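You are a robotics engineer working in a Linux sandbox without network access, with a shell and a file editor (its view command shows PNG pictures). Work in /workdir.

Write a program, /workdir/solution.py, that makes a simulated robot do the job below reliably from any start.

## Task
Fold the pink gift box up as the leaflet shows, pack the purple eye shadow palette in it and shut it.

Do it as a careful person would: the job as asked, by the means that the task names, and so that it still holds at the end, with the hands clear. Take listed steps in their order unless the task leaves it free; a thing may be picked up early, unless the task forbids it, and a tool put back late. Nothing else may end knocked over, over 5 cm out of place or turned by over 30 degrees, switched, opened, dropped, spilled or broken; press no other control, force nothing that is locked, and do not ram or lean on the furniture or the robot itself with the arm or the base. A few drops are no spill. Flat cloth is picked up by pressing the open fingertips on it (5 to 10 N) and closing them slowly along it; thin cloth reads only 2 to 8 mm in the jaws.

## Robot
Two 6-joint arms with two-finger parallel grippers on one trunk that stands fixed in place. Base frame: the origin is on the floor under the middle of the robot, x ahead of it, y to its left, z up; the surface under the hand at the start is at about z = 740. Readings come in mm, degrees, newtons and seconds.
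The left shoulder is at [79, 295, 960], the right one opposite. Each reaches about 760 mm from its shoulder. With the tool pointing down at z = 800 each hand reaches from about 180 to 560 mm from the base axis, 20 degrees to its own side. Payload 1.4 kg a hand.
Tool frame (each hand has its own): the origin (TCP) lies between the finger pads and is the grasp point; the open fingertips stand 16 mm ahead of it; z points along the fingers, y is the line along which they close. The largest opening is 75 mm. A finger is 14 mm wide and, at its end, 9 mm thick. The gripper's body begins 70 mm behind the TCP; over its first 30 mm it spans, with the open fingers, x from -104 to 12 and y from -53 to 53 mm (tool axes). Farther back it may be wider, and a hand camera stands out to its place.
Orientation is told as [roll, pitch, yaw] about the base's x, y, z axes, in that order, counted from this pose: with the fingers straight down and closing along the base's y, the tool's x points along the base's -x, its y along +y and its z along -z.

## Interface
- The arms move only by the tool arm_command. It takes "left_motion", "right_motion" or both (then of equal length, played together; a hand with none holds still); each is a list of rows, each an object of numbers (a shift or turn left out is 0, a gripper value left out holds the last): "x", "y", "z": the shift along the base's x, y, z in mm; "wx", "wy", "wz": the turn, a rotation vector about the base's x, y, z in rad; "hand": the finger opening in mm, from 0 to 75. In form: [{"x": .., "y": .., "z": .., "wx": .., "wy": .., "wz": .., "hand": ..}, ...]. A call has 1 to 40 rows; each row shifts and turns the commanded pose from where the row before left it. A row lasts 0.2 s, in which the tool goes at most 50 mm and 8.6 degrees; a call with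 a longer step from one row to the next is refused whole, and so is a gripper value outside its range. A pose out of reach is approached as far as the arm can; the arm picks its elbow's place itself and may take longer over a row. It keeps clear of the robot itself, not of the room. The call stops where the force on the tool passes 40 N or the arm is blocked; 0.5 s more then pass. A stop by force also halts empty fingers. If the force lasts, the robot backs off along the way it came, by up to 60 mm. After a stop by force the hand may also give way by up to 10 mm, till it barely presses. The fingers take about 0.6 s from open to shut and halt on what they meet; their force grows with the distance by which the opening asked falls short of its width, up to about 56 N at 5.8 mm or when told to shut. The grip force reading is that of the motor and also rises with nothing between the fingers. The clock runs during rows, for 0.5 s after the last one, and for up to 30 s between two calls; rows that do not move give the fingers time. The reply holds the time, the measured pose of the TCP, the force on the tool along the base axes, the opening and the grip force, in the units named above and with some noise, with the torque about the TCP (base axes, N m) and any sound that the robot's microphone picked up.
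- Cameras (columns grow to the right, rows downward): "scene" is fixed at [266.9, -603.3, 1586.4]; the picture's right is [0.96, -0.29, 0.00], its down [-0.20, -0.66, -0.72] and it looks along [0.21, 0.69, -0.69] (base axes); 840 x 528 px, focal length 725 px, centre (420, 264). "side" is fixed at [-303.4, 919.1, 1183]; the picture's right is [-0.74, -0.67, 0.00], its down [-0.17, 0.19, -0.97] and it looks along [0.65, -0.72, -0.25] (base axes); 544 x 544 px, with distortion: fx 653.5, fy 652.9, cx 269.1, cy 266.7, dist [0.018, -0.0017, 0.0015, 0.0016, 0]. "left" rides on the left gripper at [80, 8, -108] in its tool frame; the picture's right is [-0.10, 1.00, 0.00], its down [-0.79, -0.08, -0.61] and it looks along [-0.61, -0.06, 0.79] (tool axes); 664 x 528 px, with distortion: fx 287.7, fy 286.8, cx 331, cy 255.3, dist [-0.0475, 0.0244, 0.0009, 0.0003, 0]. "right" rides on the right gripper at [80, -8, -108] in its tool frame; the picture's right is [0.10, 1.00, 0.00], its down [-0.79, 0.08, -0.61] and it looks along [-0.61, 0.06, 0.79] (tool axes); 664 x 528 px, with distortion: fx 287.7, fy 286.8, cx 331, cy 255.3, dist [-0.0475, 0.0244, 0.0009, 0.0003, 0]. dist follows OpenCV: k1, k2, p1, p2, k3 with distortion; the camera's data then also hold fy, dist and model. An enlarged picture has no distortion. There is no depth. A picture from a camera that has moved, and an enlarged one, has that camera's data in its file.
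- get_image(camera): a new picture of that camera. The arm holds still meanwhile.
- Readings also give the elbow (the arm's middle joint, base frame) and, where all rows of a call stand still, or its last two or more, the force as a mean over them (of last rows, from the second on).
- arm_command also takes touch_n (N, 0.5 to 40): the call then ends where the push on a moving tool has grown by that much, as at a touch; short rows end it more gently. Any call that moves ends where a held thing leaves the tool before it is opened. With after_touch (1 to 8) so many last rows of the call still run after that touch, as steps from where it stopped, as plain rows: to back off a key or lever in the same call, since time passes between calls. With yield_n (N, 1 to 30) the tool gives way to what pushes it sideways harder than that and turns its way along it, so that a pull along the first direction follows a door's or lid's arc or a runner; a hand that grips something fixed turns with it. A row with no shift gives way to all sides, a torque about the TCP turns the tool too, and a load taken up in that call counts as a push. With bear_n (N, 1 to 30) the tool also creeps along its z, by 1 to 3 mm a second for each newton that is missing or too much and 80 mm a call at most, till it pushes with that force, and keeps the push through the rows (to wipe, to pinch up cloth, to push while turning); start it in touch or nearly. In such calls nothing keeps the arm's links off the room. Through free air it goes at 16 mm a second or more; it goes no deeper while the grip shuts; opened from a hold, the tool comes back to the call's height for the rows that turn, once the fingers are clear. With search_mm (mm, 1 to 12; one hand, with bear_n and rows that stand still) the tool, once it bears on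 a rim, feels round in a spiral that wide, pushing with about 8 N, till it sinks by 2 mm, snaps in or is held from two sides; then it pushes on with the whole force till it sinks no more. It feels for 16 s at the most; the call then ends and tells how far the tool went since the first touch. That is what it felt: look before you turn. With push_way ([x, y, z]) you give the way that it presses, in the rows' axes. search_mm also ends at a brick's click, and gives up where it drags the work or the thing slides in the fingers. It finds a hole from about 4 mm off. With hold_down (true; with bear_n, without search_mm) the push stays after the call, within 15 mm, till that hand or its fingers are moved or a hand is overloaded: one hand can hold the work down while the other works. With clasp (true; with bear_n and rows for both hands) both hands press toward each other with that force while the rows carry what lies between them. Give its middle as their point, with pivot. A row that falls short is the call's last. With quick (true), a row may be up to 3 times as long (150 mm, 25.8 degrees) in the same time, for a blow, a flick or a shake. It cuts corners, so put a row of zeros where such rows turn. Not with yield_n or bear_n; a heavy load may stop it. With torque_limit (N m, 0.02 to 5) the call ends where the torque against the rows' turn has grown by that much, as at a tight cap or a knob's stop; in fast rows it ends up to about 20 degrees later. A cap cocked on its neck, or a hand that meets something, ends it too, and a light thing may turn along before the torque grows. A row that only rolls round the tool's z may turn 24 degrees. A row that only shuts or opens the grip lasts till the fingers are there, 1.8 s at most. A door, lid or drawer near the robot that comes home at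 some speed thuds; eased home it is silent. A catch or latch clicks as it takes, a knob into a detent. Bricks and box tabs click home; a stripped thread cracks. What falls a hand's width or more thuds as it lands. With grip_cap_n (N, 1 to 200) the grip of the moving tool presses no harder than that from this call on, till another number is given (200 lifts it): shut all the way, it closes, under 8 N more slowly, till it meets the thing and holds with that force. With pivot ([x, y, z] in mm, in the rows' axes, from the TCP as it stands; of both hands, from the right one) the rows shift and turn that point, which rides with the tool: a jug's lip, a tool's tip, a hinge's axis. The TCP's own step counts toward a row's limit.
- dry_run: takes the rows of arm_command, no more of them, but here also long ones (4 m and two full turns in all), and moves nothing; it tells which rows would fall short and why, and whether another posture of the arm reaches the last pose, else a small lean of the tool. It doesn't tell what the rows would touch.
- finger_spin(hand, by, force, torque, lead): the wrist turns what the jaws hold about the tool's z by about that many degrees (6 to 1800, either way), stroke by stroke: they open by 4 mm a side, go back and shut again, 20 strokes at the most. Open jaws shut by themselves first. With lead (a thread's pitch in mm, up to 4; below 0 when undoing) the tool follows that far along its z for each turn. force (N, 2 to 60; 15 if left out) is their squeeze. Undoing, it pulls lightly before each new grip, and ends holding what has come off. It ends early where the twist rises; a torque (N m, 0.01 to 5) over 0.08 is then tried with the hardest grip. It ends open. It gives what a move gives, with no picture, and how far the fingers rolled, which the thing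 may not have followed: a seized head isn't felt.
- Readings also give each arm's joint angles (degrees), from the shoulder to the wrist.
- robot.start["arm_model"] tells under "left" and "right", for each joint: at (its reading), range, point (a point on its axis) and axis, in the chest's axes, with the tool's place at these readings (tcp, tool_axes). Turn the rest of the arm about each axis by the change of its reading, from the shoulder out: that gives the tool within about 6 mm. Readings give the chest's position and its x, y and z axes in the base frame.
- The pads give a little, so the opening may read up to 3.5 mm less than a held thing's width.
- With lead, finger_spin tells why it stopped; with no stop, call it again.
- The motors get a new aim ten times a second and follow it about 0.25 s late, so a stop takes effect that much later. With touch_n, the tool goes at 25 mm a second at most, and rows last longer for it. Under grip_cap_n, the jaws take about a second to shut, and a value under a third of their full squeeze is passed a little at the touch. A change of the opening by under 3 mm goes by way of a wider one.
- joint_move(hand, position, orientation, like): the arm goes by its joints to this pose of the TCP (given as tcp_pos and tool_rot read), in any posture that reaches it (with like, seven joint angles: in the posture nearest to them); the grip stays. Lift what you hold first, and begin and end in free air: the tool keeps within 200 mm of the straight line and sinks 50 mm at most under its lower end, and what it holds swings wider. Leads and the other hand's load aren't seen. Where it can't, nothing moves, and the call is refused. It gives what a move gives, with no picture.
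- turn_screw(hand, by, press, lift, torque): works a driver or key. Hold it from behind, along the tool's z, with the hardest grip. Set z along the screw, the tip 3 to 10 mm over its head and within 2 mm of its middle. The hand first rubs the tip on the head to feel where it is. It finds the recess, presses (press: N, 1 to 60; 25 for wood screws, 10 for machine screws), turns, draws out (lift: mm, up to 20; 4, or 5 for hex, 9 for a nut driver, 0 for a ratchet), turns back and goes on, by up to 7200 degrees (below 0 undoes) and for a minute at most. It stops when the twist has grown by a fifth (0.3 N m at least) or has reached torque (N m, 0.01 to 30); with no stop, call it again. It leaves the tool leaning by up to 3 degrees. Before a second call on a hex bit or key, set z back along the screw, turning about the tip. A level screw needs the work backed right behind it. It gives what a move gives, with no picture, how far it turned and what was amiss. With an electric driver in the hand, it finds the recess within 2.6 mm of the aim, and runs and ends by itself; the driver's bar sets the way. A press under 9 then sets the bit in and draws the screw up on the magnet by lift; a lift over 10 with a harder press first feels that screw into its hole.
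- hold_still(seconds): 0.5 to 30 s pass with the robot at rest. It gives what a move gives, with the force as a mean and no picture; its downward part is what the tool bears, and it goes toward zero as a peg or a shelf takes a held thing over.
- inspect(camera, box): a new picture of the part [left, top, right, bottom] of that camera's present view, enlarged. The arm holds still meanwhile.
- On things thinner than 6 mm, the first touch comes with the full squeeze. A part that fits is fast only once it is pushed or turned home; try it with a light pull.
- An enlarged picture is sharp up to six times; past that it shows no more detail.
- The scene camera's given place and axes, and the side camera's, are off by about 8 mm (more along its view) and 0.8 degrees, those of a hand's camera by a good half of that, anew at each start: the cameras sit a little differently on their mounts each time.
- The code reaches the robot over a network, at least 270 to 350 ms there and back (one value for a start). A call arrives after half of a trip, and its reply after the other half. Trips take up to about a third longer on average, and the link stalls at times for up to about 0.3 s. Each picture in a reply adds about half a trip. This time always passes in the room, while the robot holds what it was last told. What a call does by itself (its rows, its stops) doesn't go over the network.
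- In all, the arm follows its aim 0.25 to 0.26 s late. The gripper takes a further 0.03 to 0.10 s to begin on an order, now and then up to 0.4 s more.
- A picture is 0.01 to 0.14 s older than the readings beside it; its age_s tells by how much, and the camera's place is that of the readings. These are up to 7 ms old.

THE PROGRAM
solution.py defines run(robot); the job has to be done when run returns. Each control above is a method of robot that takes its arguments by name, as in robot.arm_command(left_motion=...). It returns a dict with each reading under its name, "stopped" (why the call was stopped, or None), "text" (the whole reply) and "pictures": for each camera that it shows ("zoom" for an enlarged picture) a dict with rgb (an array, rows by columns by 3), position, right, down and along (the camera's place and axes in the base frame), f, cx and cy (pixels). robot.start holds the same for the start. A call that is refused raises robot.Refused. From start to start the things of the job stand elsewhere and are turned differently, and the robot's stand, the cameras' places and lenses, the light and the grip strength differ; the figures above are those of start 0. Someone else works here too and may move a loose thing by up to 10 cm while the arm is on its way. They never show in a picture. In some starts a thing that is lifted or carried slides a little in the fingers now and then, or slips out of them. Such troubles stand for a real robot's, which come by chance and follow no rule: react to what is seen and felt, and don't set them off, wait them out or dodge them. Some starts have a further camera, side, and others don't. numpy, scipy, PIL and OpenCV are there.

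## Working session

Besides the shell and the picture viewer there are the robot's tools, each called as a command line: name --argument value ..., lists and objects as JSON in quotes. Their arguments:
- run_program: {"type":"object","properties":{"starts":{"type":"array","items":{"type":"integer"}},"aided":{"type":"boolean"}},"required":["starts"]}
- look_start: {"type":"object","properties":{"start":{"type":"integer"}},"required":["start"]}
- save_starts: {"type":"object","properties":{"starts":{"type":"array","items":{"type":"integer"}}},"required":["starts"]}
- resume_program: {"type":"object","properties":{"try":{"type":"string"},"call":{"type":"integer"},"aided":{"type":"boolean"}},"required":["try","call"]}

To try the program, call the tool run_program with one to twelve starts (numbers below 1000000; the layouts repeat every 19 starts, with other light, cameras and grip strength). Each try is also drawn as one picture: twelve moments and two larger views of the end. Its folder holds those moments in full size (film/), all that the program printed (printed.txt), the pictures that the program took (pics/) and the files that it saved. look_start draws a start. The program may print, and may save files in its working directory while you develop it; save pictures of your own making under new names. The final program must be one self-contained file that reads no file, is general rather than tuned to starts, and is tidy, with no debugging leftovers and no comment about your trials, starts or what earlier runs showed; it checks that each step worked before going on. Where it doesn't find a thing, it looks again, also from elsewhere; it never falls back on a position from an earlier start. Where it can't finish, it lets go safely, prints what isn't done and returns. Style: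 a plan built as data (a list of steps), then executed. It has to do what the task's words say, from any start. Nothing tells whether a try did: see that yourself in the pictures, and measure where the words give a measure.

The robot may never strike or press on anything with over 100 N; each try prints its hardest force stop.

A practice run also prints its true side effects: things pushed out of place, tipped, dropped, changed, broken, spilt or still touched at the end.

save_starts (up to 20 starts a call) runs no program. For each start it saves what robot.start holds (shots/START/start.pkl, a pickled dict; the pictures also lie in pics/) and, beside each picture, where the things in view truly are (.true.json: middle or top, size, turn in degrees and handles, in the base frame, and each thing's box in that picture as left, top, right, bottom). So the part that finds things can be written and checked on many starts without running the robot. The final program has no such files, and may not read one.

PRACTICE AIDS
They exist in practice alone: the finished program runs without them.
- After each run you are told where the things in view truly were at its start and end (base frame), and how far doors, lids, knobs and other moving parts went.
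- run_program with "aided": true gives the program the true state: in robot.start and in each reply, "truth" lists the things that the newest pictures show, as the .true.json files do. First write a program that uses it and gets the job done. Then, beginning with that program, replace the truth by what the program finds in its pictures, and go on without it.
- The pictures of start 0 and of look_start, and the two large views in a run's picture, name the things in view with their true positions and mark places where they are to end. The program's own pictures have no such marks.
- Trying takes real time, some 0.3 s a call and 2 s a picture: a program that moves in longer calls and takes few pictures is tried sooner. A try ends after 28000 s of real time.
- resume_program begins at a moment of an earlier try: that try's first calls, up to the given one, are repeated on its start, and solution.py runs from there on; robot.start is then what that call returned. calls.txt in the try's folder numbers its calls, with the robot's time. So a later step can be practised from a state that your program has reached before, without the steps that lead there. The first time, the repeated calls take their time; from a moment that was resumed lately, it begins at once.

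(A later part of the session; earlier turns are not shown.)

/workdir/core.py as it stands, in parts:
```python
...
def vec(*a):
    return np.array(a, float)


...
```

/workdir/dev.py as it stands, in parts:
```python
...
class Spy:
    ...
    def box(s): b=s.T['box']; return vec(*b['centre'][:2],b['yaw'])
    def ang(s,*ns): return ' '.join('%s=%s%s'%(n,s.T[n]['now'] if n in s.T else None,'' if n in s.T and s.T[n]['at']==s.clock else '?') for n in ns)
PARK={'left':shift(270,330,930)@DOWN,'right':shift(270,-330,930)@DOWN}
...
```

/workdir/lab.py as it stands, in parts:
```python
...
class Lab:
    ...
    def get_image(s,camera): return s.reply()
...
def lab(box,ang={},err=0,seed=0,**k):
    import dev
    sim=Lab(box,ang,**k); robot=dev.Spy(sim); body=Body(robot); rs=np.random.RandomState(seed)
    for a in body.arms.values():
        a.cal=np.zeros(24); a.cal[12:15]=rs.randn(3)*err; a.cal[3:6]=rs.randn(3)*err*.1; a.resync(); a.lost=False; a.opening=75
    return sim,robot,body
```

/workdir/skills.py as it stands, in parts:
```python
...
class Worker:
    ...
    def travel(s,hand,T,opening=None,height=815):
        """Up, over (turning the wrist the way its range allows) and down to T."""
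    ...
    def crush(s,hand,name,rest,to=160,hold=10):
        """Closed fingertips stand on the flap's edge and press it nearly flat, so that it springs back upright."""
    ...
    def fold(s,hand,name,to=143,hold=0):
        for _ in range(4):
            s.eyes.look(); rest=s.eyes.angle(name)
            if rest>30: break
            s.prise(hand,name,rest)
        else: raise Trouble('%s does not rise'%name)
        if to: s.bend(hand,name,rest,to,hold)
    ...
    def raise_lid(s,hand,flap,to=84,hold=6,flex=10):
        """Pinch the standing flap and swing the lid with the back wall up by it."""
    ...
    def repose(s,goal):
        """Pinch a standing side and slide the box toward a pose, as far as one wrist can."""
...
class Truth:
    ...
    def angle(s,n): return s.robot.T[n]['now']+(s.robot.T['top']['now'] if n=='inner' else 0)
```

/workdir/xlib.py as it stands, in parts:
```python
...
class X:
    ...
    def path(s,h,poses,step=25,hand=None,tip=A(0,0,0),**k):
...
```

```bash
cd /workdir && cat dev.py lab.py vis.py see.py solution.py feas.py; cat /tmp/t8.py /tmp/t9.py
```

```text
from see import *
from skills import *
np.set_printoptions(suppress=True,precision=1,linewidth=170)
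SHORT={'pink gift box':'box','purple eye shadow palette':'pal','left side':'sideL','right side':'sideR','left front ear':'fearL','right front ear':'fearR','left back ear':'bearL','right back ear':'bearR','front wall':'front','wall top':'top','inner wall':'inner','back wall':'back','lid':'lid','lid flap':'flap','left lid wing':'wingL','right lid wing':'wingR'}
class Spy:
    """wraps the robot and keeps the newest truth"""
    def __init__(s,robot): s._r=robot; s.start=robot.start; s.Refused=robot.Refused; s.T={}; s.clock=0; s.calls=0; s.states={}; s.log={}; s.things=None; s.note(robot.start)
    def note(s,r):
        s.clock=r.get('clock',s.clock)
        for t in r.get('truth',[]):
            n=SHORT.get(t['name']) or SHORT.get(t['name'].replace('pink gift box ',''))
            if n: s.T[n]=dict(t,at=s.clock)
    def __getattr__(s,n):
        def f(**k):
            s.snap(); r=getattr(s._r,n)(**k); s.note(r); s.calls+=1; s.log[s.calls]=(n,{a:b for a,b in r.items() if a not in('pictures','truth')}); return r
        return f
    def snap(s):
        if s.things:
            body,eyes=s.things
            s.states[s.calls]=pickle.dumps(({h:body.arms[h].__dict__ for h in HANDS},{k:v for k,v in eyes.__dict__.items() if k not in('body','robot')},s.T))
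    def box(s): b=s.T['box']; return vec(*b['centre'][:2],b['yaw'])
    def ang(s,*ns): return ' '.join('%s=%s%s'%(n,s.T[n]['now'] if n in s.T else None,'' if n in s.T and s.T[n]['at']==s.clock else '?') for n in ns)
PARK={'left':shift(270,330,930)@DOWN,'right':shift(270,-330,930)@DOWN}
def quick_cal(body,eyes,n=8):
    rs=np.random.RandomState(1); c=apply(flat(eyes.box),[0,30,0])
    body.move(**{h:[Way(PARK[h],speed=180)] for h in HANDS})
    for h in HANDS:
        arm=body.arms[h]; P=[]
        while len(P)<n:
            T=shift(*np.clip(c[:2]+rs.uniform(-70,70,2),[280,-100],[450,250]),rs.uniform(780,850))@rx(rs.uniform(-30,30))@ry(rs.uniform(-25,10))@rz(rs.uniform(-110,110))@DOWN
            cam=(T@arm.mount)[:3,3]
            if arm.margin(T)>10 and cam[2]>840 and cam[0]>230: P.append(T)
        P.sort(key=lambda T:arm.solve(T)[5])
        for T in P:
            body.move(**{h:[Way(T,speed=180,opening=75)]}); eyes.survey(h)
        body.move(**{h:[Way(PARK[h],speed=180)]})
    print('cal',eyes.calibrate().max().round(1),len(eyes.shots),eyes.box)
def save(name,body,eyes,extra=None):
    pickle.dump(({h:body.arms[h].__dict__ for h in HANDS},{k:v for k,v in eyes.__dict__.items() if k not in('body','robot')},extra),open(name+'.pkl','wb'))
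    print('SAVED',name,'after call',body.robot.calls)
def load(path,body,eyes):
    a,e,extra=pickle.load(open(path,'rb'))
    for h in HANDS: body.arms[h].__dict__.update(a[h])
    for arm in body.arms.values(): arm.push=np.r_[arm.push,0,0,0][:6]; arm.lost=False
    eyes.__dict__.update(e); return extra

sind=lambda a:np.sin(np.radians(a)); cosd=lambda a:np.cos(np.radians(a))
def session(f):
    def run(robot):
        robot=Spy(robot); body=Body(robot); eyes=Eyes(body)
        if robot.start['clock']>0:
            name,call=open('/workdir/resume.txt').read().split(); robot.calls=int(call)
            if name.startswith('008'): load('/workdir/runs/008_start7/cal.pkl',body,eyes)
            else:
                robot.states={k:v for k,v in pickle.load(open('/workdir/runs/%s/states.pkl'%name,'rb')).items() if k<=robot.calls}
                a,e,T=pickle.loads(robot.states[robot.calls]); eyes.__dict__.update(e); robot.T={**T,**robot.T}
                for h in HANDS: body.arms[h].__dict__.update(a[h])
        robot.things=body,eyes
        try: f(robot,body,eyes)
        except Trouble as e: print('TROUBLE',e)
        finally: robot.snap(); pickle.dump(robot.states,open('states.pkl','wb')); pickle.dump(robot.log,open('log.pkl','wb'))
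    return run
"""my own small physics stand-in for the robot (development only)"""
import numpy as np, mujoco, cv2
from scipy.spatial.transform import Rotation as Rot
from core import *
import vis
LONG={'sideL':'left side','sideR':'right side','fearL':'left front ear','fearR':'right front ear','bearL':'left back ear','bearR':'right back ear','front':'front wall','top':'wall top','inner':'inner wall','back':'back wall','lid':'lid','flap':'lid flap','wingL':'left lid wing','wingR':'right lid wing'}
CREASE={'side':106,'fear':38,'bear':38,'front':153,'top':178,'inner':148,'back':153,'lid':145,'flap':134,'wing':90}
S=lambda *a:' '.join('%.6f'%(x/1000) for x in np.ravel(a))
def build(mu,mut,mup):
    assets=[]
    def mesh(n,pts): assets.append('<mesh name="%s" vertex="%s"/>'%(n,S(pts))); return n
    def panel(n,org):
        par,pt,ax,poly=vis.PANELS[n]; p=np.array(poly,float)
        if n=='base': p=p*[.985,.98]
        if n[:4]=='side': p=p*[1,.99]
        o=vec(pt[0],pt[1],0)*(np.abs(np.array([ax[1],ax[0],0])))
        a=cv2.contourArea(p.astype(np.float32))
        pts=[(x-o[0],y-o[1],z) for x,y in p for z in(-1.5,1.5)]
        if n[1:4]=='ear': pts=[(x,y,z*.15 if abs(x)<80 else z) for x,y,z in pts]+[(x*1.12,y,z) for x,y,z in pts if abs(x)<80]
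        g='<geom name="%s" type="mesh" mesh="%s" mass="%f" class="card"/>'%(n,mesh(n,pts),a*0.55e-6)
        kids=''.join(panel(k,o) for k in vis.PANELS if vis.PANELS[k][0]==n and k[:3]!='tab')
        j='<freejoint name="box"/>' if par is None else '<joint name="%s" axis="%d %d 0" range="-60 180" stiffness="1" frictionloss="%f" damping="%f" armature="2e-5"/>'%(n,*ax,1e-4*min(153,CREASE[n.rstrip('LR')]),3e-5*CREASE[n.rstrip('LR')])
        return '<body name="%s" pos="%s">%s%s%s</body>'%(n,S(o-org),j,g,kids)
    def arm(h):
        s=-1 if h=='left' else 1; fl=np.radians([.2,.6,.55,.6,.3,.25])*[80,80,80,10,10,10]*.6
        J=lambda i,ax,ref=0:'<joint name="%s%d" axis="%s" ref="%f" frictionloss="%f" damping="%f" armature="%f" solimpfriction=".999 .9999 .001" solreffriction=".004 1"/>'%(h,i,ax,ref,fl[i],[5,5,5,1.,1.,.6][i],[.03,.03,.03,.002,.002,.002][i])
        I=lambda m,z:'<inertial pos="0 0 %f" mass="%f" diaginertia=".002 .002 .001"/>'%(z,m)
        def finger(k,n):
            gs=''.join(f'<geom name="{h}{n}{i}" type="box" size="{S((x1-x0)/2,t/2,(z1-z0)/2)}" pos="{S((x0+x1)/2,k*t/2,-(z0+z1)/2)}" class="hand"/>' for i,(z0,z1,x0,x1,t) in enumerate(((0,9.3,-7,7,8),(9.3,28,-31,7,8.5),(28,47,-50,8,13),(47,66,-72,10,15),(66,86,-104,12,15.5))))
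            return f'<body name="{h}{n}" gravcomp="1"><joint name="{h}{n}" type="slide" axis="0 {k} 0" range="-.003 .0378" damping="150" armature=".2"/><inertial pos="0 0 -.04" mass=".07" diaginertia="1e-4 1e-4 1e-4"/>{gs}</body>'
        hand=f'''<body name="{h}hand" pos="{S(44,0,182.3)}" gravcomp="1">{I(.4,-.11)}<geom name="{h}body" type="box" size="{S(58,50,15)}" pos="{S(-46,0,-101)}" class="hand"/><geom name="{h}motor" type="cylinder" size="{S(34,45)}" pos="{S(-44,0,-160)}" class="hand"/><geom name="{h}cam" type="box" size="{S(22,22,20)}" pos="{S(88,-8*s,-138)}" class="hand"/>{finger(1,'A')}{finger(-1,'B')}</body>'''
        b=lambda pos,j,i,inner,g='':'<body pos="%s" gravcomp="1">%s%s%s%s</body>'%(S(*pos),j,i,g,inner)
        cap=lambda L,r,n:f'<geom name="{h}{n}" type="capsule" fromto="0 0 0 0 0 {L/1000}" size="{r/1000}" class="hand"/>'
        return b((60,-300*s,960),J(0,'0 0 1'),I(.3,0),b((20,0,0),J(1,'0 1 0'),I(1.2,.13),b((0,0,264),J(2,'0 1 0',13.76),I(1,.12),b((0,0,252.2),J(3,'0 1 0',-13.76),I(.45,.04),b((0,0,74),J(4,'1 0 0'),I(.4,0),b((0,0,0),J(5,'0 0 1'),I(.1,.02),hand)),cap(74,35,'wrist')),cap(252,32,'fore'))))
    box=panel('base',vec(0,0,0)); arms=arm('left').replace('class="hand"','class="handL"')+arm('right').replace('class="hand"','class="handR"')
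    act=''.join(f'<position joint="{h}{i}" kp="{k}"/>' for h in HANDS for i,k in enumerate([80,80,80,10,10,10]))+''.join(f'<position joint="{h}A" kp="{2*2*9700}" forcerange="-112 112"/>' for h in HANDS)
    eq=''.join(f'<joint joint1="{h}A" joint2="{h}B" solref=".003 1" solimp=".99 .999 .001"/>' for h in HANDS)
    eq+=''.join(f'<joint name="latch{n}" joint1="{n}" polycoef="1.5708 0 0 0 0" active="false" solref=".01 1" solimp=".99 .999 .001"/>' for n in('front','top','inner'))
    return f'''<mujoco><option timestep=".001" cone="elliptic" impratio="10" integrator="implicitfast"/><default><geom solref=".003 1" solimp=".98 .999 .0005"/>
<default class="card"><geom friction="{mup}" contype="1" conaffinity="7"/></default><default class="handL"><geom friction="{mu}" contype="2" conaffinity="5" mass="0"/></default><default class="handR"><geom friction="{mu}" contype="4" conaffinity="3" mass="0"/></default></default>
<asset>{''.join(assets)}</asset><worldbody><geom name="table" type="plane" size="2 2 .1" pos="0 0 .74" priority="1" friction="{mut}" conaffinity="7"/>{box}<body name="pal" pos="0.4 -0.6 .749"><freejoint name="pal"/><geom name="pal" type="box" size=".048 .027 .009" mass=".08" class="card"/></body>{arms}</worldbody><equality>{eq}</equality><actuator>{act}</actuator></mujoco>'''
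class Lab:
    class Refused(Exception): pass
    def __init__(s,box,ang={},k=0.003,My=.002,mu=.7,mut=.45,mup=.65,q0=None):
        s.m=m=mujoco.MjModel.from_xml_string(build(mu,mut,mup)); s.d=d=mujoco.MjData(m); s.names=list(LONG)
        s.ix=np.array([m.joint(n).qposadr[0] for n in s.names]); s.rest=np.array([float(ang.get(n,0)) for n in s.names]); s.peak=np.where(s.rest>18,s.rest/.59,np.where(s.rest>1,s.rest+13,0)); s.jid=[m.joint(n).id for n in s.names]; s.My=np.array([My*CREASE[n.rstrip('LR')] for n in s.names])
        for n in s.names: m.jnt_stiffness[m.joint(n).id]=k*CREASE[n.rstrip('LR')]; d.joint(n).qpos=np.radians(ang.get(n,0))
        s.place('box',box,741.5)
        s.arm={}; s.cmd={}; s.asked={h:75. for h in HANDS}; s.set=dict(s.asked); s.cap={h:200 for h in HANDS}; s.log=[]; s.latched=False; s.frames=[]; s.worst={}
        for i,h in enumerate(HANDS):
            a=Arm.__new__(Arm); a.root=shift(60,300 if h=='left' else -300,960); s.arm[h]=a
            s.cmd[h]=shift(280,330 if h=='left' else -330,930)@DOWN@inv(TIP); q=np.radians(a.solve(s.cmd[h]@TIP))
            for j in range(6): d.joint(h+str(j)).qpos=q[j]
            d.ctrl[6*i:6*i+6]=q; d.joint(h+'A').qpos=d.joint(h+'B').qpos=d.ctrl[12+i]=.0375
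        s.run(.2); d.time=0; s.start=s.reply()
    def place(s,n,p,z): s.d.joint(n).qpos=np.r_[p[0]/1000,p[1]/1000,z/1000,np.cos(np.radians(p[2])/2),0,0,np.sin(np.radians(p[2])/2)]
    def width(s,h): return 1000*float(s.d.joint(h+'A').qpos[0]+s.d.joint(h+'B').qpos[0])
    def q(s,h): return np.degrees([s.d.joint(h+str(j)).qpos[0] for j in range(6)])
    def angles(s): return dict(zip(s.names,np.degrees(s.d.qpos[s.ix])))
    def run(s,t,aims=None):
        d=s.d; n=int(round(t/.01)); c0=d.ctrl[:12].copy()
        for k in range(n):
            if aims is not None: d.ctrl[:12]=c0+(aims-c0)*(k+1)/n
            for i,h in enumerate(HANDS):
                w=s.width(h); tgt=s.asked[h] if s.asked[h]>0 else -4.; v=1.25 if s.cap[h]>60 or tgt>s.set[h] else .22
                s.set[h]=max(s.set[h]+np.clip(tgt-s.set[h],-v,v),w-min(s.cap[h]*.65,56)/9.7); d.ctrl[12+i]=s.set[h]/2000
            a=np.degrees(d.qpos[s.ix]); s.peak=P=np.maximum(s.peak,a); over=np.maximum(P-14,0)
            fast=np.maximum(14,.42*P+8*np.minimum(1,over/25)); slow=np.maximum(13,.41*P)
            s.rest=np.maximum(s.rest,a-fast); s.rest+=np.clip(np.where(a-s.rest>9,P-slow-s.rest,0),0,None)*.01/3*(over>0); s.rest=np.minimum(s.rest,a+fast)
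            s.m.qpos_spring[s.ix]=np.radians(s.rest); s.m.jnt_stiffness[s.jid]=s.My*(.76+.24*np.exp(-over/12))/np.radians(fast)
            if not s.latched and a[6]>80 and abs(a[7]+a[8]-180)<6 and abs(a[7]-90)<12:
                s.latched=True; d.eq_active[2:5]=1; s.log.append('click')
            mujoco.mj_step(s.m,d,10)
    def contacts(s,least=.5):
        out={}; f=np.zeros(6)
        for i,c in enumerate(s.d.contact):
            mujoco.mj_contactForce(s.m,s.d,i,f); k=tuple(sorted((s.m.geom(c.geom1).name,s.m.geom(c.geom2).name))); out[k]=out.get(k,0)+f[0]
        return {'-'.join(k).replace('left','l').replace('right','r'):round(v,1) for k,v in out.items() if v>least and not('table' in k and ('base' in k or 'pal' in k))}
    def pose(s,n):
        b=s.d.body(n); T=shift(*(b.xpos*1000)); T[:3,:3]=b.xmat.reshape(3,3); return T
    def reply(s):
        r=dict(stopped=None,text='\n'.join(s.log),clock=round(s.d.time,1),pictures={}); s.log=[]
        for i,h in enumerate(HANDS):
            q=s.q(h); g=-1 if h=='left' else 1; T=s.arm[h].chain(q)[6]@inv(TIP)
            r[h+'_joint angles']=[g*q[0],q[1],0,q[2],q[3],g*q[4]+90,g*q[5]]; r[h+'_tcp_pos']=list(T[:3,3])
            r[h+'_tool_rot']=list(Rot.from_matrix((T@inv(DOWN))[:3,:3]).as_euler('xyz',degrees=True)); r[h+'_grip_width']=max(0,s.width(h)); r[h+'_grasp_force']=max(0,-s.d.actuator_force[12+i]/2)
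        yaw=lambda T:np.degrees(np.arctan2(T[1,0],T[0,0])); B=s.pose('base'); P=s.pose('pal')
        r['truth']=[dict(name='pink gift box',centre=B[:3,3],yaw=yaw(B),tilt=np.degrees(np.arccos(min(1,B[2,2])))),dict(name='purple eye shadow palette',centre=P[:3,3],yaw=yaw(P))]+[dict(name='pink gift box '+LONG[n],now=round(a,1)) for n,a in s.angles().items()]
        return r
    def arm_command(s,left_motion=None,right_motion=None,grip_cap_n=None,**k):
        mo={'left':left_motion,'right':right_motion}
        for h in HANDS:
            if mo[h] and grip_cap_n: s.cap[h]=grip_cap_n
        for j in range(len(left_motion or right_motion)):
            aims=s.d.ctrl[:12].copy()
            for i,h in enumerate(HANDS):
                if not mo[h]: continue
                row=mo[h][j]; v=vec(*(row.get(c,0) for c in('x','y','z','wx','wy','wz')))
                if np.linalg.norm(v[:3])>50 or np.linalg.norm(v[3:])>np.radians(8.6): raise s.Refused('row too long %s'%row)
                T=twist(np.r_[0,0,0,np.degrees(v[3:])])@s.cmd[h]; T[:3,3]=s.cmd[h][:3,3]+v[:3]; s.cmd[h]=T
                aims[6*i:6*i+6]=np.radians(s.arm[h].solve(T@TIP)); s.asked[h]=row.get('hand',s.asked[h])
            s.run(.2,aims); s.watch()
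        s.run(.4); s.watch(); return s.reply()
    def watch(s):
        for h in HANDS:
            lag=np.linalg.norm((s.arm[h].chain(s.q(h))[6]@inv(TIP))[:3,3]-s.cmd[h][:3,3])
            if lag>108 and not any('lag' in l for l in s.log): s.log.append('%s lag %.0f'%(h,lag))
        for k,v in s.contacts(.05).items():
            if any(w in k for w in('body','motor','cam','wrist','fore')) and k not in s.worst: s.worst[k]=v; s.log.append('HIT %s %s'%(k,v))
        s.frames.append((s.d.time,s.d.qpos.copy(),s.angles(),s.contacts()))
    def hold_still(s,seconds): s.run(min(seconds,4)); return s.reply()
    def get_image(s,camera): return s.reply()
    def trace(s,names,t0=0,t1=1e9,every=1):
        for t,_,a,c in [f for f in s.frames if t0<=f[0]<=t1][::every]: print('%5.1f'%t,' '.join('%s=%.0f'%(n,a[n]) for n in names),' '.join('%s:%s'%kv for kv in c.items()))
    def picture(s,times,view,half=(110,70),scale=2,cols=4,out='/tmp/m.png',low=12,skip=()):
< truncated lines 178-190 >
...lambda P:np.round(np.c_[P[:,0]+half[0],2*half[1]-low-P[:,2]]*scale).astype(np.int32)
            for n,P in sorted(polys,key=lambda p:-p[1][:,1].mean()):
                col=(200,0,0) if n[:4]=='left' else (0,130,0) if n[:5]=='right' else (0,0,230) if n[-1] not in 'LR' else (200,120,230)
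                cv2.polylines(im,[cv2.convexHull(px(P))],True,col,1,cv2.LINE_AA)
            cv2.putText(im,'%.1f'%f[0],(3,14),0,.45,(0,0,0),1); im[:,-1]=0; im[-1]=0; ims.append(im)
        while len(ims)%cols: ims.append(ims[0]*0+255)
        cv2.imwrite(out,np.vstack([np.hstack(ims[i:i+cols]) for i in range(0,len(ims),cols)]))
def lab(box,ang={},err=0,seed=0,**k):
    import dev
    sim=Lab(box,ang,**k); robot=dev.Spy(sim); body=Body(robot); rs=np.random.RandomState(seed)
    for a in body.arms.values():
        a.cal=np.zeros(24); a.cal[12:15]=rs.randn(3)*err; a.cal[3:6]=rs.randn(3)*err*.1; a.resync(); a.lost=False; a.opening=75
    return sim,robot,body
import numpy as np, cv2
from scipy.optimize import least_squares
from xlib import *
ZB,ZT=0.7,2.3
def rv(w):
    return cv2.Rodrigues(np.asarray(w,float))[0]
def sym(*pts): return list(pts)+[(-x,y) for x,y in pts[::-1]]
def _panels():
    P={'base':(None,(0,0),(1,0),sym((76.5,-56.6),(76.5,56.6))),
       'front':('base',(0,-56.6),(-1,0),sym((77.8,-99.7),(77.8,-60.5),(76.5,-56.6))),
       'top':('front',(0,-99.7),(-1,0),sym((74,-106.3),(74,-99.7))),
       'inner':('top',(0,-106.3),(-1,0),sym((70.7,-146.9),(74,-106.3))),
       'back':('base',(0,56.6),(1,0),sym((76.5,56.6),(76.5,99.4))),
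       'lid':('back',(0,99.4),(1,0),sym((72.3,99.4),(72.3,202.5))),
       'flap':('lid',(0,202.5),(1,0),sym((67,202.5),(55.2,236.7)))}
    for s,n in((1,'R'),(-1,'L')):
        m=lambda pts:[(s*x,y) for x,y in pts][::s]
        P['side'+n]=('base',(s*76.5,0),(0,-s),m([(76.5,-53.2),(119.5,-53.2),(119.5,53.2),(76.5,53.2)]))
        P['fear'+n]=('side'+n,(0,-53.2),(-1,0),m([(79.7,-108.8),(107.7,-108.8),(118,-89),(118,-53.2),(79.7,-53.2)]))
        P['bear'+n]=('side'+n,(0,53.2),(1,0),m([(79.7,53.2),(118,53.2),(118,83),(107.3,103.2),(79.7,103.2)]))
        P['wing'+n]=('lid',(s*72,0),(0,-s),m([(72,105.5),(78,106.5),(86.3,112.3),(97,125),(107,143.7),(107,181.8),(72,195)]))
        P['tab'+n]=('inner',(0,0),(1,0),m([(26,-149.9),(58,-149.9),(59.5,-146.9),(24.5,-146.9)]))
    return P
PANELS=_panels(); NAMES=list(PANELS)
SLOTS=[[(s*24,-52),(s*60.3,-52),(s*60.3,-47.8),(s*24,-47.8)][::s] for s in(1,-1)]
def frames(ang):
    """4x4 pose of each panel in the box's frame"""
    F={}
    for n,(par,pt,ax,_) in PANELS.items():
        T=np.eye(4); a=ang.get(n,0.)
        if a:
            R=rv(np.radians(a)*A(ax[0],ax[1],0)); o=A(pt[0],pt[1],1.5); T[:3,:3]=R; T[:3,3]=o-R@o
        F[n]=T if par is None else F[par]@T
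    return np.array([F[n] for n in NAMES])
def _planes(poly):
    p=np.array(poly,float); d=np.roll(p,-1,0)-p; n=np.c_[d[:,1],-d[:,0]]/np.linalg.norm(d,axis=1)[:,None]
    return np.vstack([np.c_[n,0*n[:,0]],[0,0,1],[0,0,-1]]),np.r_[(n*p).sum(1),ZT,-ZB]
PLANES=[_planes(PANELS[n][3]) for n in NAMES]
def cast(F,o,d):
    """first panel hit by rays o+t*d (box frame): distance, panel, face"""
    best=np.full(len(d),np.inf); who=np.full(len(d),-1); face=who.copy()
    for i,(N,c) in enumerate(PLANES):
        R,t=F[i,:3,:3],F[i,:3,3]; ol=(o-t)@R; den=d@(R@N.T); num=c-N@ol
        den=np.where(np.abs(den)<1e-9,1e-9,den); tt=num/den
        ent=np.where(den<0,tt,-np.inf); tin=ent.max(1); tout=np.where(den>0,tt,np.inf).min(1)
        hit=(tin<tout)&(tin>0)&(tin<best)
        if i==0:
            q=ol+(d@R)*np.where(hit,tin,0)[:,None]; q2=ol+(d@R)*np.where(hit,tout,0)[:,None]
            ins=lambda q:(np.abs(np.abs(q[:,0])-42.15)<18.15)&(np.abs(q[:,1]+49.9)<2.1)
            hit&=~(ins(q)&ins(q2))
        best[hit]=tin[hit]; who[hit]=i; face[hit]=ent.argmax(1)[hit]
    return best,who,face
def _samples(step=5):
    out=[]
    for i,n in enumerate(NAMES):
        for poly in [PANELS[n][3]]+(SLOTS if i==0 else []):
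            p=np.array(poly,float)
            for a,b in zip(p,np.roll(p,-1,0)):
                L=np.linalg.norm(b-a); k=max(1,int(round(L/step)))
                for u in (np.arange(k)+.5)/k:
                    for z in(ZB,ZT): out.append((i,*(a+u*(b-a)),z,*((b-a)/L),0))
    out=np.array(out); return out[:,0].astype(int),out[:,1:4],out[:,4:]
SP,SX,SD=_samples()
class View:
    def __init__(s,pic):
        s.f=A(pic['f'],pic.get('fy',pic['f'])); s.c=A(pic['cx'],pic['cy']); im=pic['rgb']
        if 'dist' in pic:
            K=np.array([[s.f[0],0,s.c[0]],[0,s.f[1],s.c[1]],[0,0,1]]); im=cv2.undistort(im,K,np.array(pic['dist'],float))
        s.rgb=im; s.R=np.array([pic['right'],pic['down'],pic['along']],float).T; s.p=A(*pic['position'])
        u,_,vt=np.linalg.svd(s.R); s.R=u@vt
        b=cv2.GaussianBlur(im.astype(np.float32),(0,0),0.7); L=np.log(b+6); s.L=L
        s.g=L[...,0]+L[...,2]-2*L[...,1]; s.rb=L[...,0]-L[...,2]; s.v=b.max(2)
        S=np.clip((s.g-0.14)/0.2,-1,1); dark=np.clip((s.v-45)/25,0,1)
        s.S=np.where(S>0,S*np.clip((s.rb-0.02)/0.08,0,1)*np.maximum(dark,np.clip((s.g-0.25)/0.1,0,1)),S*np.clip((s.v-60)/25,0,1)).astype(np.float32)
    def proj(s,Pc): return s.c+s.f*Pc[...,:2]/Pc[...,2:]
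    def rays(s,uv):
        d=np.c_[(uv-s.c)/s.f,np.ones(len(uv))]; return d/np.linalg.norm(d,axis=1)[:,None]
def samp(M,uv): return cv2.remap(M,uv[...,0].astype(np.float32),uv[...,1].astype(np.float32),cv2.INTER_LINEAR,borderValue=0)
def to_cam(F,R,p,idx,X): return (np.einsum('nij,nj->ni',F[idx,:3,:3],X)+F[idx,:3,3]-p)@R
def outline(v,F,R,p):
    """sample points on the outline of the box as seen by a camera at (R,p) in the box frame"""
    Pc=to_cam(F,R,p,SP,SX); k=np.where(Pc[:,2]>15)[0]; uv=v.proj(Pc[k]); h,w=v.S.shape
    ok=(uv[:,0]>4)&(uv[:,1]>4)&(uv[:,0]<w-5)&(uv[:,1]<h-5); k,uv=k[ok],uv[ok]
    t=v.proj(to_cam(F,R,p,SP[k],SX[k]+SD[k]*0.1))-uv; t/=np.linalg.norm(t,axis=1)[:,None]+1e-9; n=np.c_[t[:,1],-t[:,0]]
    hit=lambda e:cast(F,p,v.rays(uv+e*n)@R.T)[1]>=0
    a,b=hit(0.15),hit(-0.15); n[a]*=-1; ok=(a!=b)&~hit(3)&hit(-3)
    return k[ok],uv[ok],n[ok]
def match(v,uv,n,reach):
    e=np.arange(-reach-3,reach+3.1,0.5); prof=samp(v.S,uv[:,None]+e[None,:,None]*n[:,None])
    cs=np.c_[np.zeros(len(uv)),np.cumsum(prof,1)]; j=np.arange(6,len(e)-6)
    ins=(cs[:,j]-cs[:,j-6])/6; out=(cs[:,j+7]-cs[:,j+1])/6
    sc=np.where((ins>0.35)&(out<-0.35),ins-out-0.3*np.abs(e[j])/reach,-9); b=sc.argmax(1); ok=sc.max(1)>0
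    r=np.arange(len(uv)); w=prof[r[:,None],j[b][:,None]+np.arange(-5,6)]; hi=w[:,:3].max(1,keepdims=True); lo=w[:,-3:].min(1,keepdims=True)
    off=e[j[b]]-2.75+0.5*np.clip((w-lo)/(hi-lo+1e-6),0,1).sum(1)
    return ok,off
def fit(views,model,x0,sig,reaches=(30,15,8,4,3),mean=None):
    """model(x) -> (panel frames, [(R,p) of each view in the box frame])"""
    x=np.array(x0,float); mean=x.copy() if mean is None else mean; sig=np.array(sig,float)
    for reach in reaches:
        F,cams=model(x); C=[]; tot=0
        for v,(R,p) in zip(views,cams):
            k,uv,n=outline(v,F,R,p); tot+=len(k)
            if len(k): ok,off=match(v,uv,n,reach); C.append((k[ok],n[ok],((uv*n).sum(1)+off)[ok]))
            else: C.append((k,n,np.zeros(0)))
        def res(x):
            F,cams=model(x)
            return np.concatenate([(v.proj(to_cam(F,R,p,SP[k],SX[k]))*n).sum(1)-t for v,(R,p),(k,n,t) in zip(views,cams,C)])
        for it in range(4):
            r=res(x); J=np.array([(res(x+np.eye(len(x))[i]*sig[i]*1e-3)-r)*1e3 for i in range(len(x))]).T
            c=max(0.8,reach/(2+2*it)); w=1/(1+(r/c)**2)/max(1.5,c)**2
            H=J.T@(J*w[:,None])+np.eye(len(x)); x=x-sig*np.linalg.solve(H,J.T@(w*r)+(x-mean)/sig)
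    r=res(x)
    return x,dict(n=len(r),tot=tot,rms=float(np.sqrt(np.mean(np.minimum(r*r,4)))) if len(r) else 9,sd=sig*np.sqrt(np.diag(np.linalg.inv(H))),cov=np.linalg.inv(H)*np.outer(sig,sig),C=C,r=r)
def draw(v,F,R,p,scale=1):
    im=cv2.resize(np.ascontiguousarray(v.rgb[...,::-1]),None,fx=scale,fy=scale,interpolation=cv2.INTER_CUBIC)
    Pc=to_cam(F,R,p,SP,SX); k=Pc[:,2]>15; Pc=Pc[k]; d=np.linalg.norm(Pc,axis=1); t,_,_=cast(F,p,(Pc/d[:,None])@R.T)
    for u in v.proj(Pc[t>d-1.0]):
        if np.abs(u).max()<3000: cv2.circle(im,tuple(np.round((u+.5)*scale-.5).astype(int)),1,(0,255,0),-1)
    return im
from core import *
import vis
from vis import View, frames, fit, draw


def flat(p):
    return shift(p[0], p[1], TABLE) @ rz(p[2])


class Eyes:
    def __init__(self, body):
        self.body, self.robot = body, body.robot
        self.shots = []
        self.box = None

    def view(self, camera):
        return View(self.robot.get_image(camera=camera)["pictures"][camera])

    def survey(self, hand, loose=1.0):
        """Measure the hand camera's pose over the flat blank and keep it for the calibration."""
        arm, v, F = self.body.arms[hand], self.view(hand), frames({})
        guess = inv(flat(self.box)) @ arm.pose() @ arm.camera()
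        model = lambda x: (F, [((guess @ twist(x))[:3, :3], (guess @ twist(x))[:3, 3])])
        x, info = fit([v], model, np.zeros(6), vec(15, 15, 15, 4, 4, 4), (40, 30, 15, 8, 4, 3) if loose else (15, 8, 4, 3))
        good = info["n"] > 60 and info["rms"] < 0.7
        if good:
            W = np.linalg.inv(np.linalg.cholesky(info["cov"] + np.diag(vec(.5, .5, .5, .15, .15, .15) ** 2)))
            self.shots.append((hand, arm.q.copy(), arm.levers(arm.q)[1], guess @ twist(x), W))
        return good, x, info

    def calibrate(self):
        from scipy.optimize import least_squares
        arms, box0 = self.body.arms, self.box.copy()
        def split(x):
            return {h: CAL_MEAN + CAL_SPREAD * x[24 * i:24 * i + 24] for i, h in enumerate(HANDS)}, box0 + x[48:] * vec(20, 20, 5)
        def misses(x):
            cal, box = split(x)
            B = inv(flat(box))
            return [W @ untwist(inv(seen) @ B @ arms[h].true_pose(q, w, cal[h]) @ arms[h].camera(cal[h])) for h, q, w, seen, W in self.shots]
        x0 = np.r_[np.concatenate([(arms[h].cal - CAL_MEAN) / CAL_SPREAD for h in HANDS]), 0, 0, 0]
        r = least_squares(lambda x: np.concatenate(misses(x) + [x]), x0, max_nfev=6)
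        cal, self.box = split(r.x)
        for h in HANDS:
            arm = arms[h]
            q = arm.plan(arm.goal, arm.push)[0]
            arm.cal = cal[h]
            arm.goal = arm.true_pose(q, arm.levers(q)[1])
        return np.array([np.linalg.norm(m) for m in misses(r.x)])
import sys; sys.path.insert(0,'/workdir')
from dev import *
@session
def run(robot,body,eyes):
  tr=Truth(robot,eyes.off,-3.5); w=Worker(body,tr)
  park=lambda h:w.travel(h,PARK[h]); see=lambda:robot.get_image(camera='scene')
  see(); A=lambda:[max(0,robot.T[n]['now']) for n in('front','top','inner')]
  w.verbose=0
  for _ in range(3):
    w.prise('left','inner',max(0,tr.angle('inner')),span0=73,tmax=27,first=48,top=52,speed=30); park('left'); see()
    if tr.angle('inner')>11: break
  w.shovel('right',tr.angle('inner'),to=72,hold=5); park('left'); see(); print('SHOVELLED',robot.calls,A())
  w.nip('right',A()[0],A()[1]+A()[2]); see(); print('NIPPED',robot.calls,A()); w.verbose=1
  if A()[1]>35: w.roll('right',A())
  park('left'); robot.get_image(camera='right'); robot.hold_still(seconds=15); print('ROLLED',robot.calls,A())
  if A()[2]>60:
    H=w.hinge('front'); G=w.grip_side('right',[H@shift(0,0,45)]); top=lambda y,z:H@shift(-5,y,z)@G
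    for y in(0,):
      w.travel('right',top(y,60),0); body.settle('right')
      for P in(8,16,23):
        w.go('right',Way(top(y,45),(0,0,-P))); w.show('press',  'right',H,'inner')
      w.go('right',Way(top(y,45))); w.fly('right',Way(top(y,80))); w.show('free','right',H,'inner')
    w.travel('right',H@shift(-45,40,70)@G); robot.get_image(camera='right'); w.travel('right',H@shift(-30,80,60)@rz(30)@G); robot.get_image(camera='right')
  park('right'); see(); print(robot.calls,robot.box(),robot.ang('front','top','inner','sideL','sideR','fearL','fearR'))
import sys; sys.path.insert(0,'/workdir')
from lab import *; from dev import *; from skills import *
sim,robot,body=lab((370,100,-28)); w=Worker(body,Truth(robot)); arms=body.arms
def Hn(B,name):
    (x,y),turn,*_=FLAPS[name]; return B@shift(x,y,1.5)@rz(turn)
def m_fold(h,B,name,to=143):
    H=Hn(B,name); D=FLAPS[name][2]; a=arms[h]; P=np.r_[0,0,-22,0,0,0]; Z=np.zeros(6)
    f=lambda G:min([a.margin(T@G,p) for T,p in((H@shift(D-30,0,1)@ry(3),P),(H@shift(D-30,0,70),Z),(H@shift(D-76,0,1)@ry(-45)@shift(30),P))])
    b=lambda G:min([a.margin(H@ry(90-p)@shift(z=r)@G) for p,r in((65,62),(to,18))])
    return min(max(f(rz(g)@DOWN) for g in(90,-90)),max(b(rz(g)@DOWN) for g in(90,-90)) if to else 99)
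def m_ear(h,B,name):
    pose=w.ear_poses(B,name,85); return max(min(arms[h].margin(pose(p,g,z)) for p,z in((8,65),(8,19),(60,19),(130,19))) for g in(0,180))
def m_v(h,B):
    H=B@shift(0,-56.6,1.5)@rz(-90)
    return max(min(arms[h].margin(H@ry(t)@shift(-14,0,r)@rz(g)@DOWN,np.r_[0,0,-p,0,0,0]) for t,r,p in((48,75,0),(45,25,8),(0,15,20),(0,70,0))) for g in(90,-90))
def table(poses):
    for p in poses:
        B=flat(p); o=[]
        for h in HANDS:
            o.append(h[0].upper()+': '+' '.join('%s%3.0f'%(n,max(-9,min(m,99))) for n,m in [(n,m_fold(h,B,n)) for n in('sideL','sideR','inner','wingL','wingR','flap')]+[(n,m_ear(h,B,n)) for n in(('bearL','bearR') if h=='left' else('fearL','fearR'))]+[('V',m_v(h,B))] if m>-5))
        print(p,' | '.join(o))
if __name__=='__main__':
    table([(x,y,a) for a in(-30,-15,0,15,30,45) for x,y in((340,30),(340,90),(390,30),(390,100))])
import sys; sys.path.insert(0,'/workdir')
from lab import *; from dev import *; from skills import *
ST={'sideR':90,'sideL':90,'fearL':90,'fearR':90,'bearL':89,'bearR':89,'top':90,'inner':90,'front':90,'wingL':95,'wingR':95,'flap':66}
k=eval(sys.argv[1]); ST.update(k.pop('st',{}))
sim,robot,body=lab(k.pop('box',(340,90,15)),ST,err=0); w=Worker(body,Truth(robot)); H=w.hinge('back'); A=lambda:[max(0,robot.T[n]['now']) for n in('back','lid','flap')]
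t0=0
try:
  if not ST.get('back'): w.raise_lid('left',A()[2]); w.travel('left',PARK['left'],height=930); t0=sim.d.time
  sim.place('pal',robot.box(),752); w.close('left',*A(),step=True,**k)
except Trouble as e: print('TROUBLE',e)
t=[f[0] for f in sim.frames if f[0]>t0 and any('lid' in k and('A' in k or 'B' in k) for k in f[3])]
sim.picture(t[::len(t)//15+1]+[sim.d.time],H@shift(-40),half=(130,85),scale=1,low=8,skip=('motor','cam','wrist','fore'))
import sys; sys.path.insert(0,'/workdir')
from lab import *; from dev import *; from skills import *
ST={'sideR':90,'sideL':90,'fearL':90,'fearR':90,'bearL':89,'bearR':89,'top':90,'inner':90,'front':90,'wingL':95,'wingR':95,'flap':66}
k=eval(sys.argv[1]); ST.update(k.pop('st',{}))
sim,robot,body=lab(k.pop('box',(340,90,15)),ST,err=0); w=Worker(body,Truth(robot)); H=w.hinge('back'); A=lambda:[max(0,robot.T[n]['now']) for n in('back','lid','flap')]
w.raise_lid('left',A()[2],**k)
sim.trace(['back','lid','flap'],9,22,3)
```

View /workdir/start0/pics/000_scene.png

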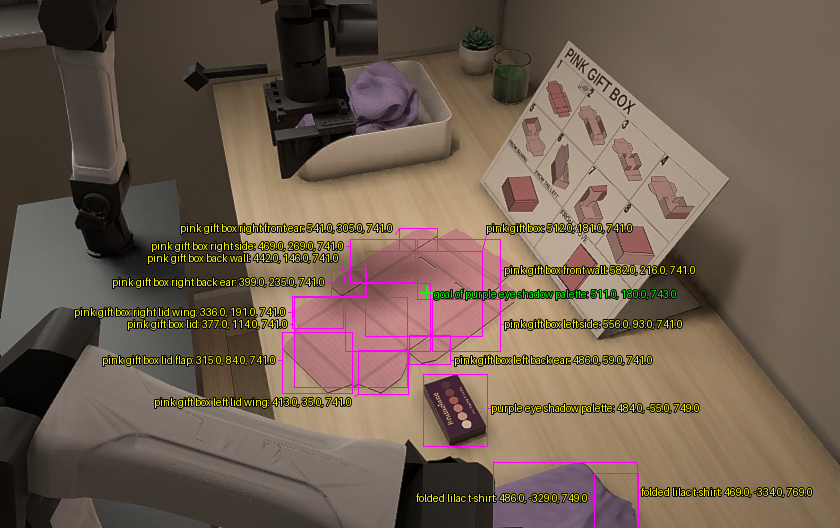

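```bash
cd /workdir
cat > /tmp/u1.py <<'E'
import sys; sys.path.insert(0,'/workdir')
from lab import *; from dev import *; from skills import *
ST={'sideR':90,'sideL':90,'fearL':90,'fearR':90,'bearL':76,'bearR':76,'top':90,'inner':90,'front':90}
sim,robot,body=lab((369,94,-13),ST,err=0); tr=Truth(robot); w=Worker(body,tr); park=lambda h:w.travel(h,PARK[h])
w.repose(vec(340,90,15)); park('left'); park('right')
for n in('wingL','wingR'):
    w.fold('left',n,to=135); w.crush('left',n,tr.angle(n),to=160,hold=8)
w.fold('left','flap',to=115,hold=5)
w.raise_lid('left',tr.angle('flap'))
print(sim.d.time)
E
time python3 /tmp/u1.py
```

```text
5 posed [-94. -48.  67.] tilt 0 F [-0. -0.  1.] w 40.0 g 0 sL=90.2 sR=90.2 [339.  90.  15.]
10 shut [4. 0. 0.] tilt -2 F [ -2.  -0. -25.] w 66.3 g 10 wingL=0.1 [337.  91.  15.]
11 roll [ 1.  0. 12.] tilt 16 F [ -0.   0. -20.] w 60.8 g 10 wingL=35.7 [337.  91.  15.]
13 free [21.  0. 55.] tilt 0 F [-0. -0. -1.] w 75.0 g 0 wingL=14.5 [338.  91.  15.]
16 shut [3. 0. 0.] tilt -2 F [ -2.  -0. -25.] w 66.6 g 10 wingL=15.0 [336.  91.  15.]
17 roll [-15.   0.  13.] tilt 30 F [ -2.   1. -15.] w 30.0 g 1 wingL=111.5 [336.  91.  15.]
19 free [21. -0. 55.] tilt 0 F [-0. -0. -1.] w 75.0 g 0 wingL=57.2 [337.  92.  15.]
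21 pinch [-2.  1. 20.] tilt -16 F [ 0. -0. -4.] w 2.8 g 55 wingL=73.5 [343.  93.  14.]
22 bent [-18.   1.  14.] tilt 44 F [ 3. -0. -8.] w 2.8 g 55 wingL=134.1 [339.  91.  14.]
24 free [16.  0. 60.] tilt -15 F [1. 0. 3.] w 40.0 g 0 wingL=74.6 [339.  92.  15.]
26 flat [-35.   0.   6.] tilt -1 F [-0.  1. -5.] w 0.0 g 0 wingL=172.0 [339.  92.  15.]
27 held [-35.   1.   6.] tilt -1 F [-0.  1. -5.] w 0.0 g 0 wingL=172.4 [339.  92.  15.]
29 free [-0. -0. 60.] tilt -0 F [0. 0. 3.] w 0.0 g 0 wingL=100.3 [339.  92.  15.]
32 shut [5. 0. 0.] tilt -2 F [ -2.  -0. -22.] w 65.0 g 10 wingR=0.0 [341.  92.  14.]
33 roll [ 2.  0. 12.] tilt 16 F [ -2.  -0. -18.] w 59.8 g 10 wingR=36.3 [341.  92.  14.]
35 free [21.  0. 55.] tilt 0 F [-0. -0.  0.] w 75.0 g 0 wingR=14.6 [341.  92.  14.]
38 shut [ 4. -1.  0.] tilt -2 F [ -1.  -0. -22.] w 65.7 g 10 wingR=15.1 [342.  93.  14.]
39 roll [-16.  -3.  13.] tilt 30 F [ -5.  -0. -11.] w 28.9 g 9 wingR=45.9 [322.  80.  18.]
41 free [21.  1. 55.] tilt 0 F [-0. -0.  0.] w 75.0 g 0 wingR=35.0 [321.  78.  19.]
43 pinch [ 7. -0. 19.] tilt -38 F [ 0.  0. -1.] w 2.8 g 56 wingR=51.9 [315.  75.  20.]
44 bent [-12.   1.  16.] tilt 46 F [ 4.  0. -9.] w 2.9 g 56 wingR=136.1 [323.  81.  18.]
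46 free [17. -1. 60.] tilt -15 F [0. 0. 1.] w 40.0 g 0 wingR=75.8 [328.  82.  19.]
48 flat [-45.   1.   2.] tilt -3 F [-2.  0. -6.] w 0.0 g 1 wingR=179.9 [325.  80.  20.]
49 held [-46.   1.   2.] tilt -3 F [-2.  0. -7.] w 0.0 g 0 wingR=179.9 [325.  80.  20.]
51 free [ 0. -0. 60.] tilt 0 F [-0.  0.  1.] w 0.0 g 0 wingR=104.8 [326.  84.  19.]
54 shut [ 3. -0.  0.] tilt -2 F [ -2.   0. -25.] w 66.9 g 10 flap=0.1 [325.  86.  19.]
55 roll [-0. -0. 12.] tilt 15 F [ -0.  -0. -20.] w 61.8 g 10 flap=35.1 [325.  86.  19.]
57 free [21. -0. 55.] tilt 0 F [-0.  0. -1.] w 75.0 g 0 flap=14.3 [325.  85.  19.]
60 shut [ 2. -0.  0.] tilt -2 F [ -2.   0. -25.] w 66.9 g 10 flap=14.9 [324.  88.  19.]
61 roll [-10.  -1.  14.] tilt 31 F [ -3.  -0. -14.] w 32.1 g 6 flap=69.0 [330.  71.  19.]
63 free [21. -0. 55.] tilt 0 F [-0.  0. -1.] w 75.0 g 0 flap=46.7 [330.  69.  19.]
65 pinch [ 3. -0. 19.] tilt -27 F [-0.  0. -4.] w 2.7 g 55 flap=63.0 [334.  62.  19.]
66 bent [-11.  -1.  19.] tilt 25 F [ 3. -0. -9.] w 2.7 g 56 flap=114.5 [334.  67.  20.]
67 held [-4. -3. 18.] tilt 27 F [ 1.  0. -7.] w 2.8 g 56 flap=116.5 [331.  75.  19.]
69 free [28. -0. 55.] tilt -26 F [ 1. -0.  2.] w 40.0 g 0 flap=67.2 [331.  75.  19.]
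71 pinch [151.  -0.  13.] tilt -23 F [-1.  0. -3.] w 2.8 g 56 back=0.0 lid=0.0 flap=67.1 [331.  75.  19.]
74 up 63 [ 56.  -1. 132.] tilt 30 F [-2. -1.  6.] w 2.8 g 56 back=17.1 lid=57.2 flap=42.8 [331.  76.  19.]
77 free [107.  -0. 133.] tilt 12 F [-0. -0.  1.] w 40.0 g 0 back=11.5 lid=32.0 flap=67.3 [331.  75.  19.]
175.80000000047536
real	1m2.298s
user	1m1.894s
sys	0m0.225s
```

```bash
cd /workdir && cat > solution.py <<'E'
import sys; sys.path.insert(0,'/workdir')
from dev import *
@session
def run(robot,body,eyes):
  tr=Truth(robot,eyes.off,-3.5); w=Worker(body,tr)
  park=lambda h:w.travel(h,PARK[h]); see=lambda:robot.get_image(camera='scene')
  see(); w.repose(vec(340,90,15)); park('left'); park('right')
  for n in('wingL','wingR'):
    w.fold('left',n,to=135); see(); print('BENT',robot.calls); w.crush('left',n,tr.angle(n),to=155,hold=8); park('left')
  w.fold('left','flap',to=115,hold=5); park('left'); see(); print('FLAP',robot.calls)
  w.raise_lid('left',tr.angle('flap'))
  park('right'); see(); print(robot.calls,robot.box(),robot.ang('back','lid','flap','wingL','wingR','bearL','bearR','sideL','sideR','top'))
E
echo "038_start7 221" > resume.txt
```

```text
(no output)
```

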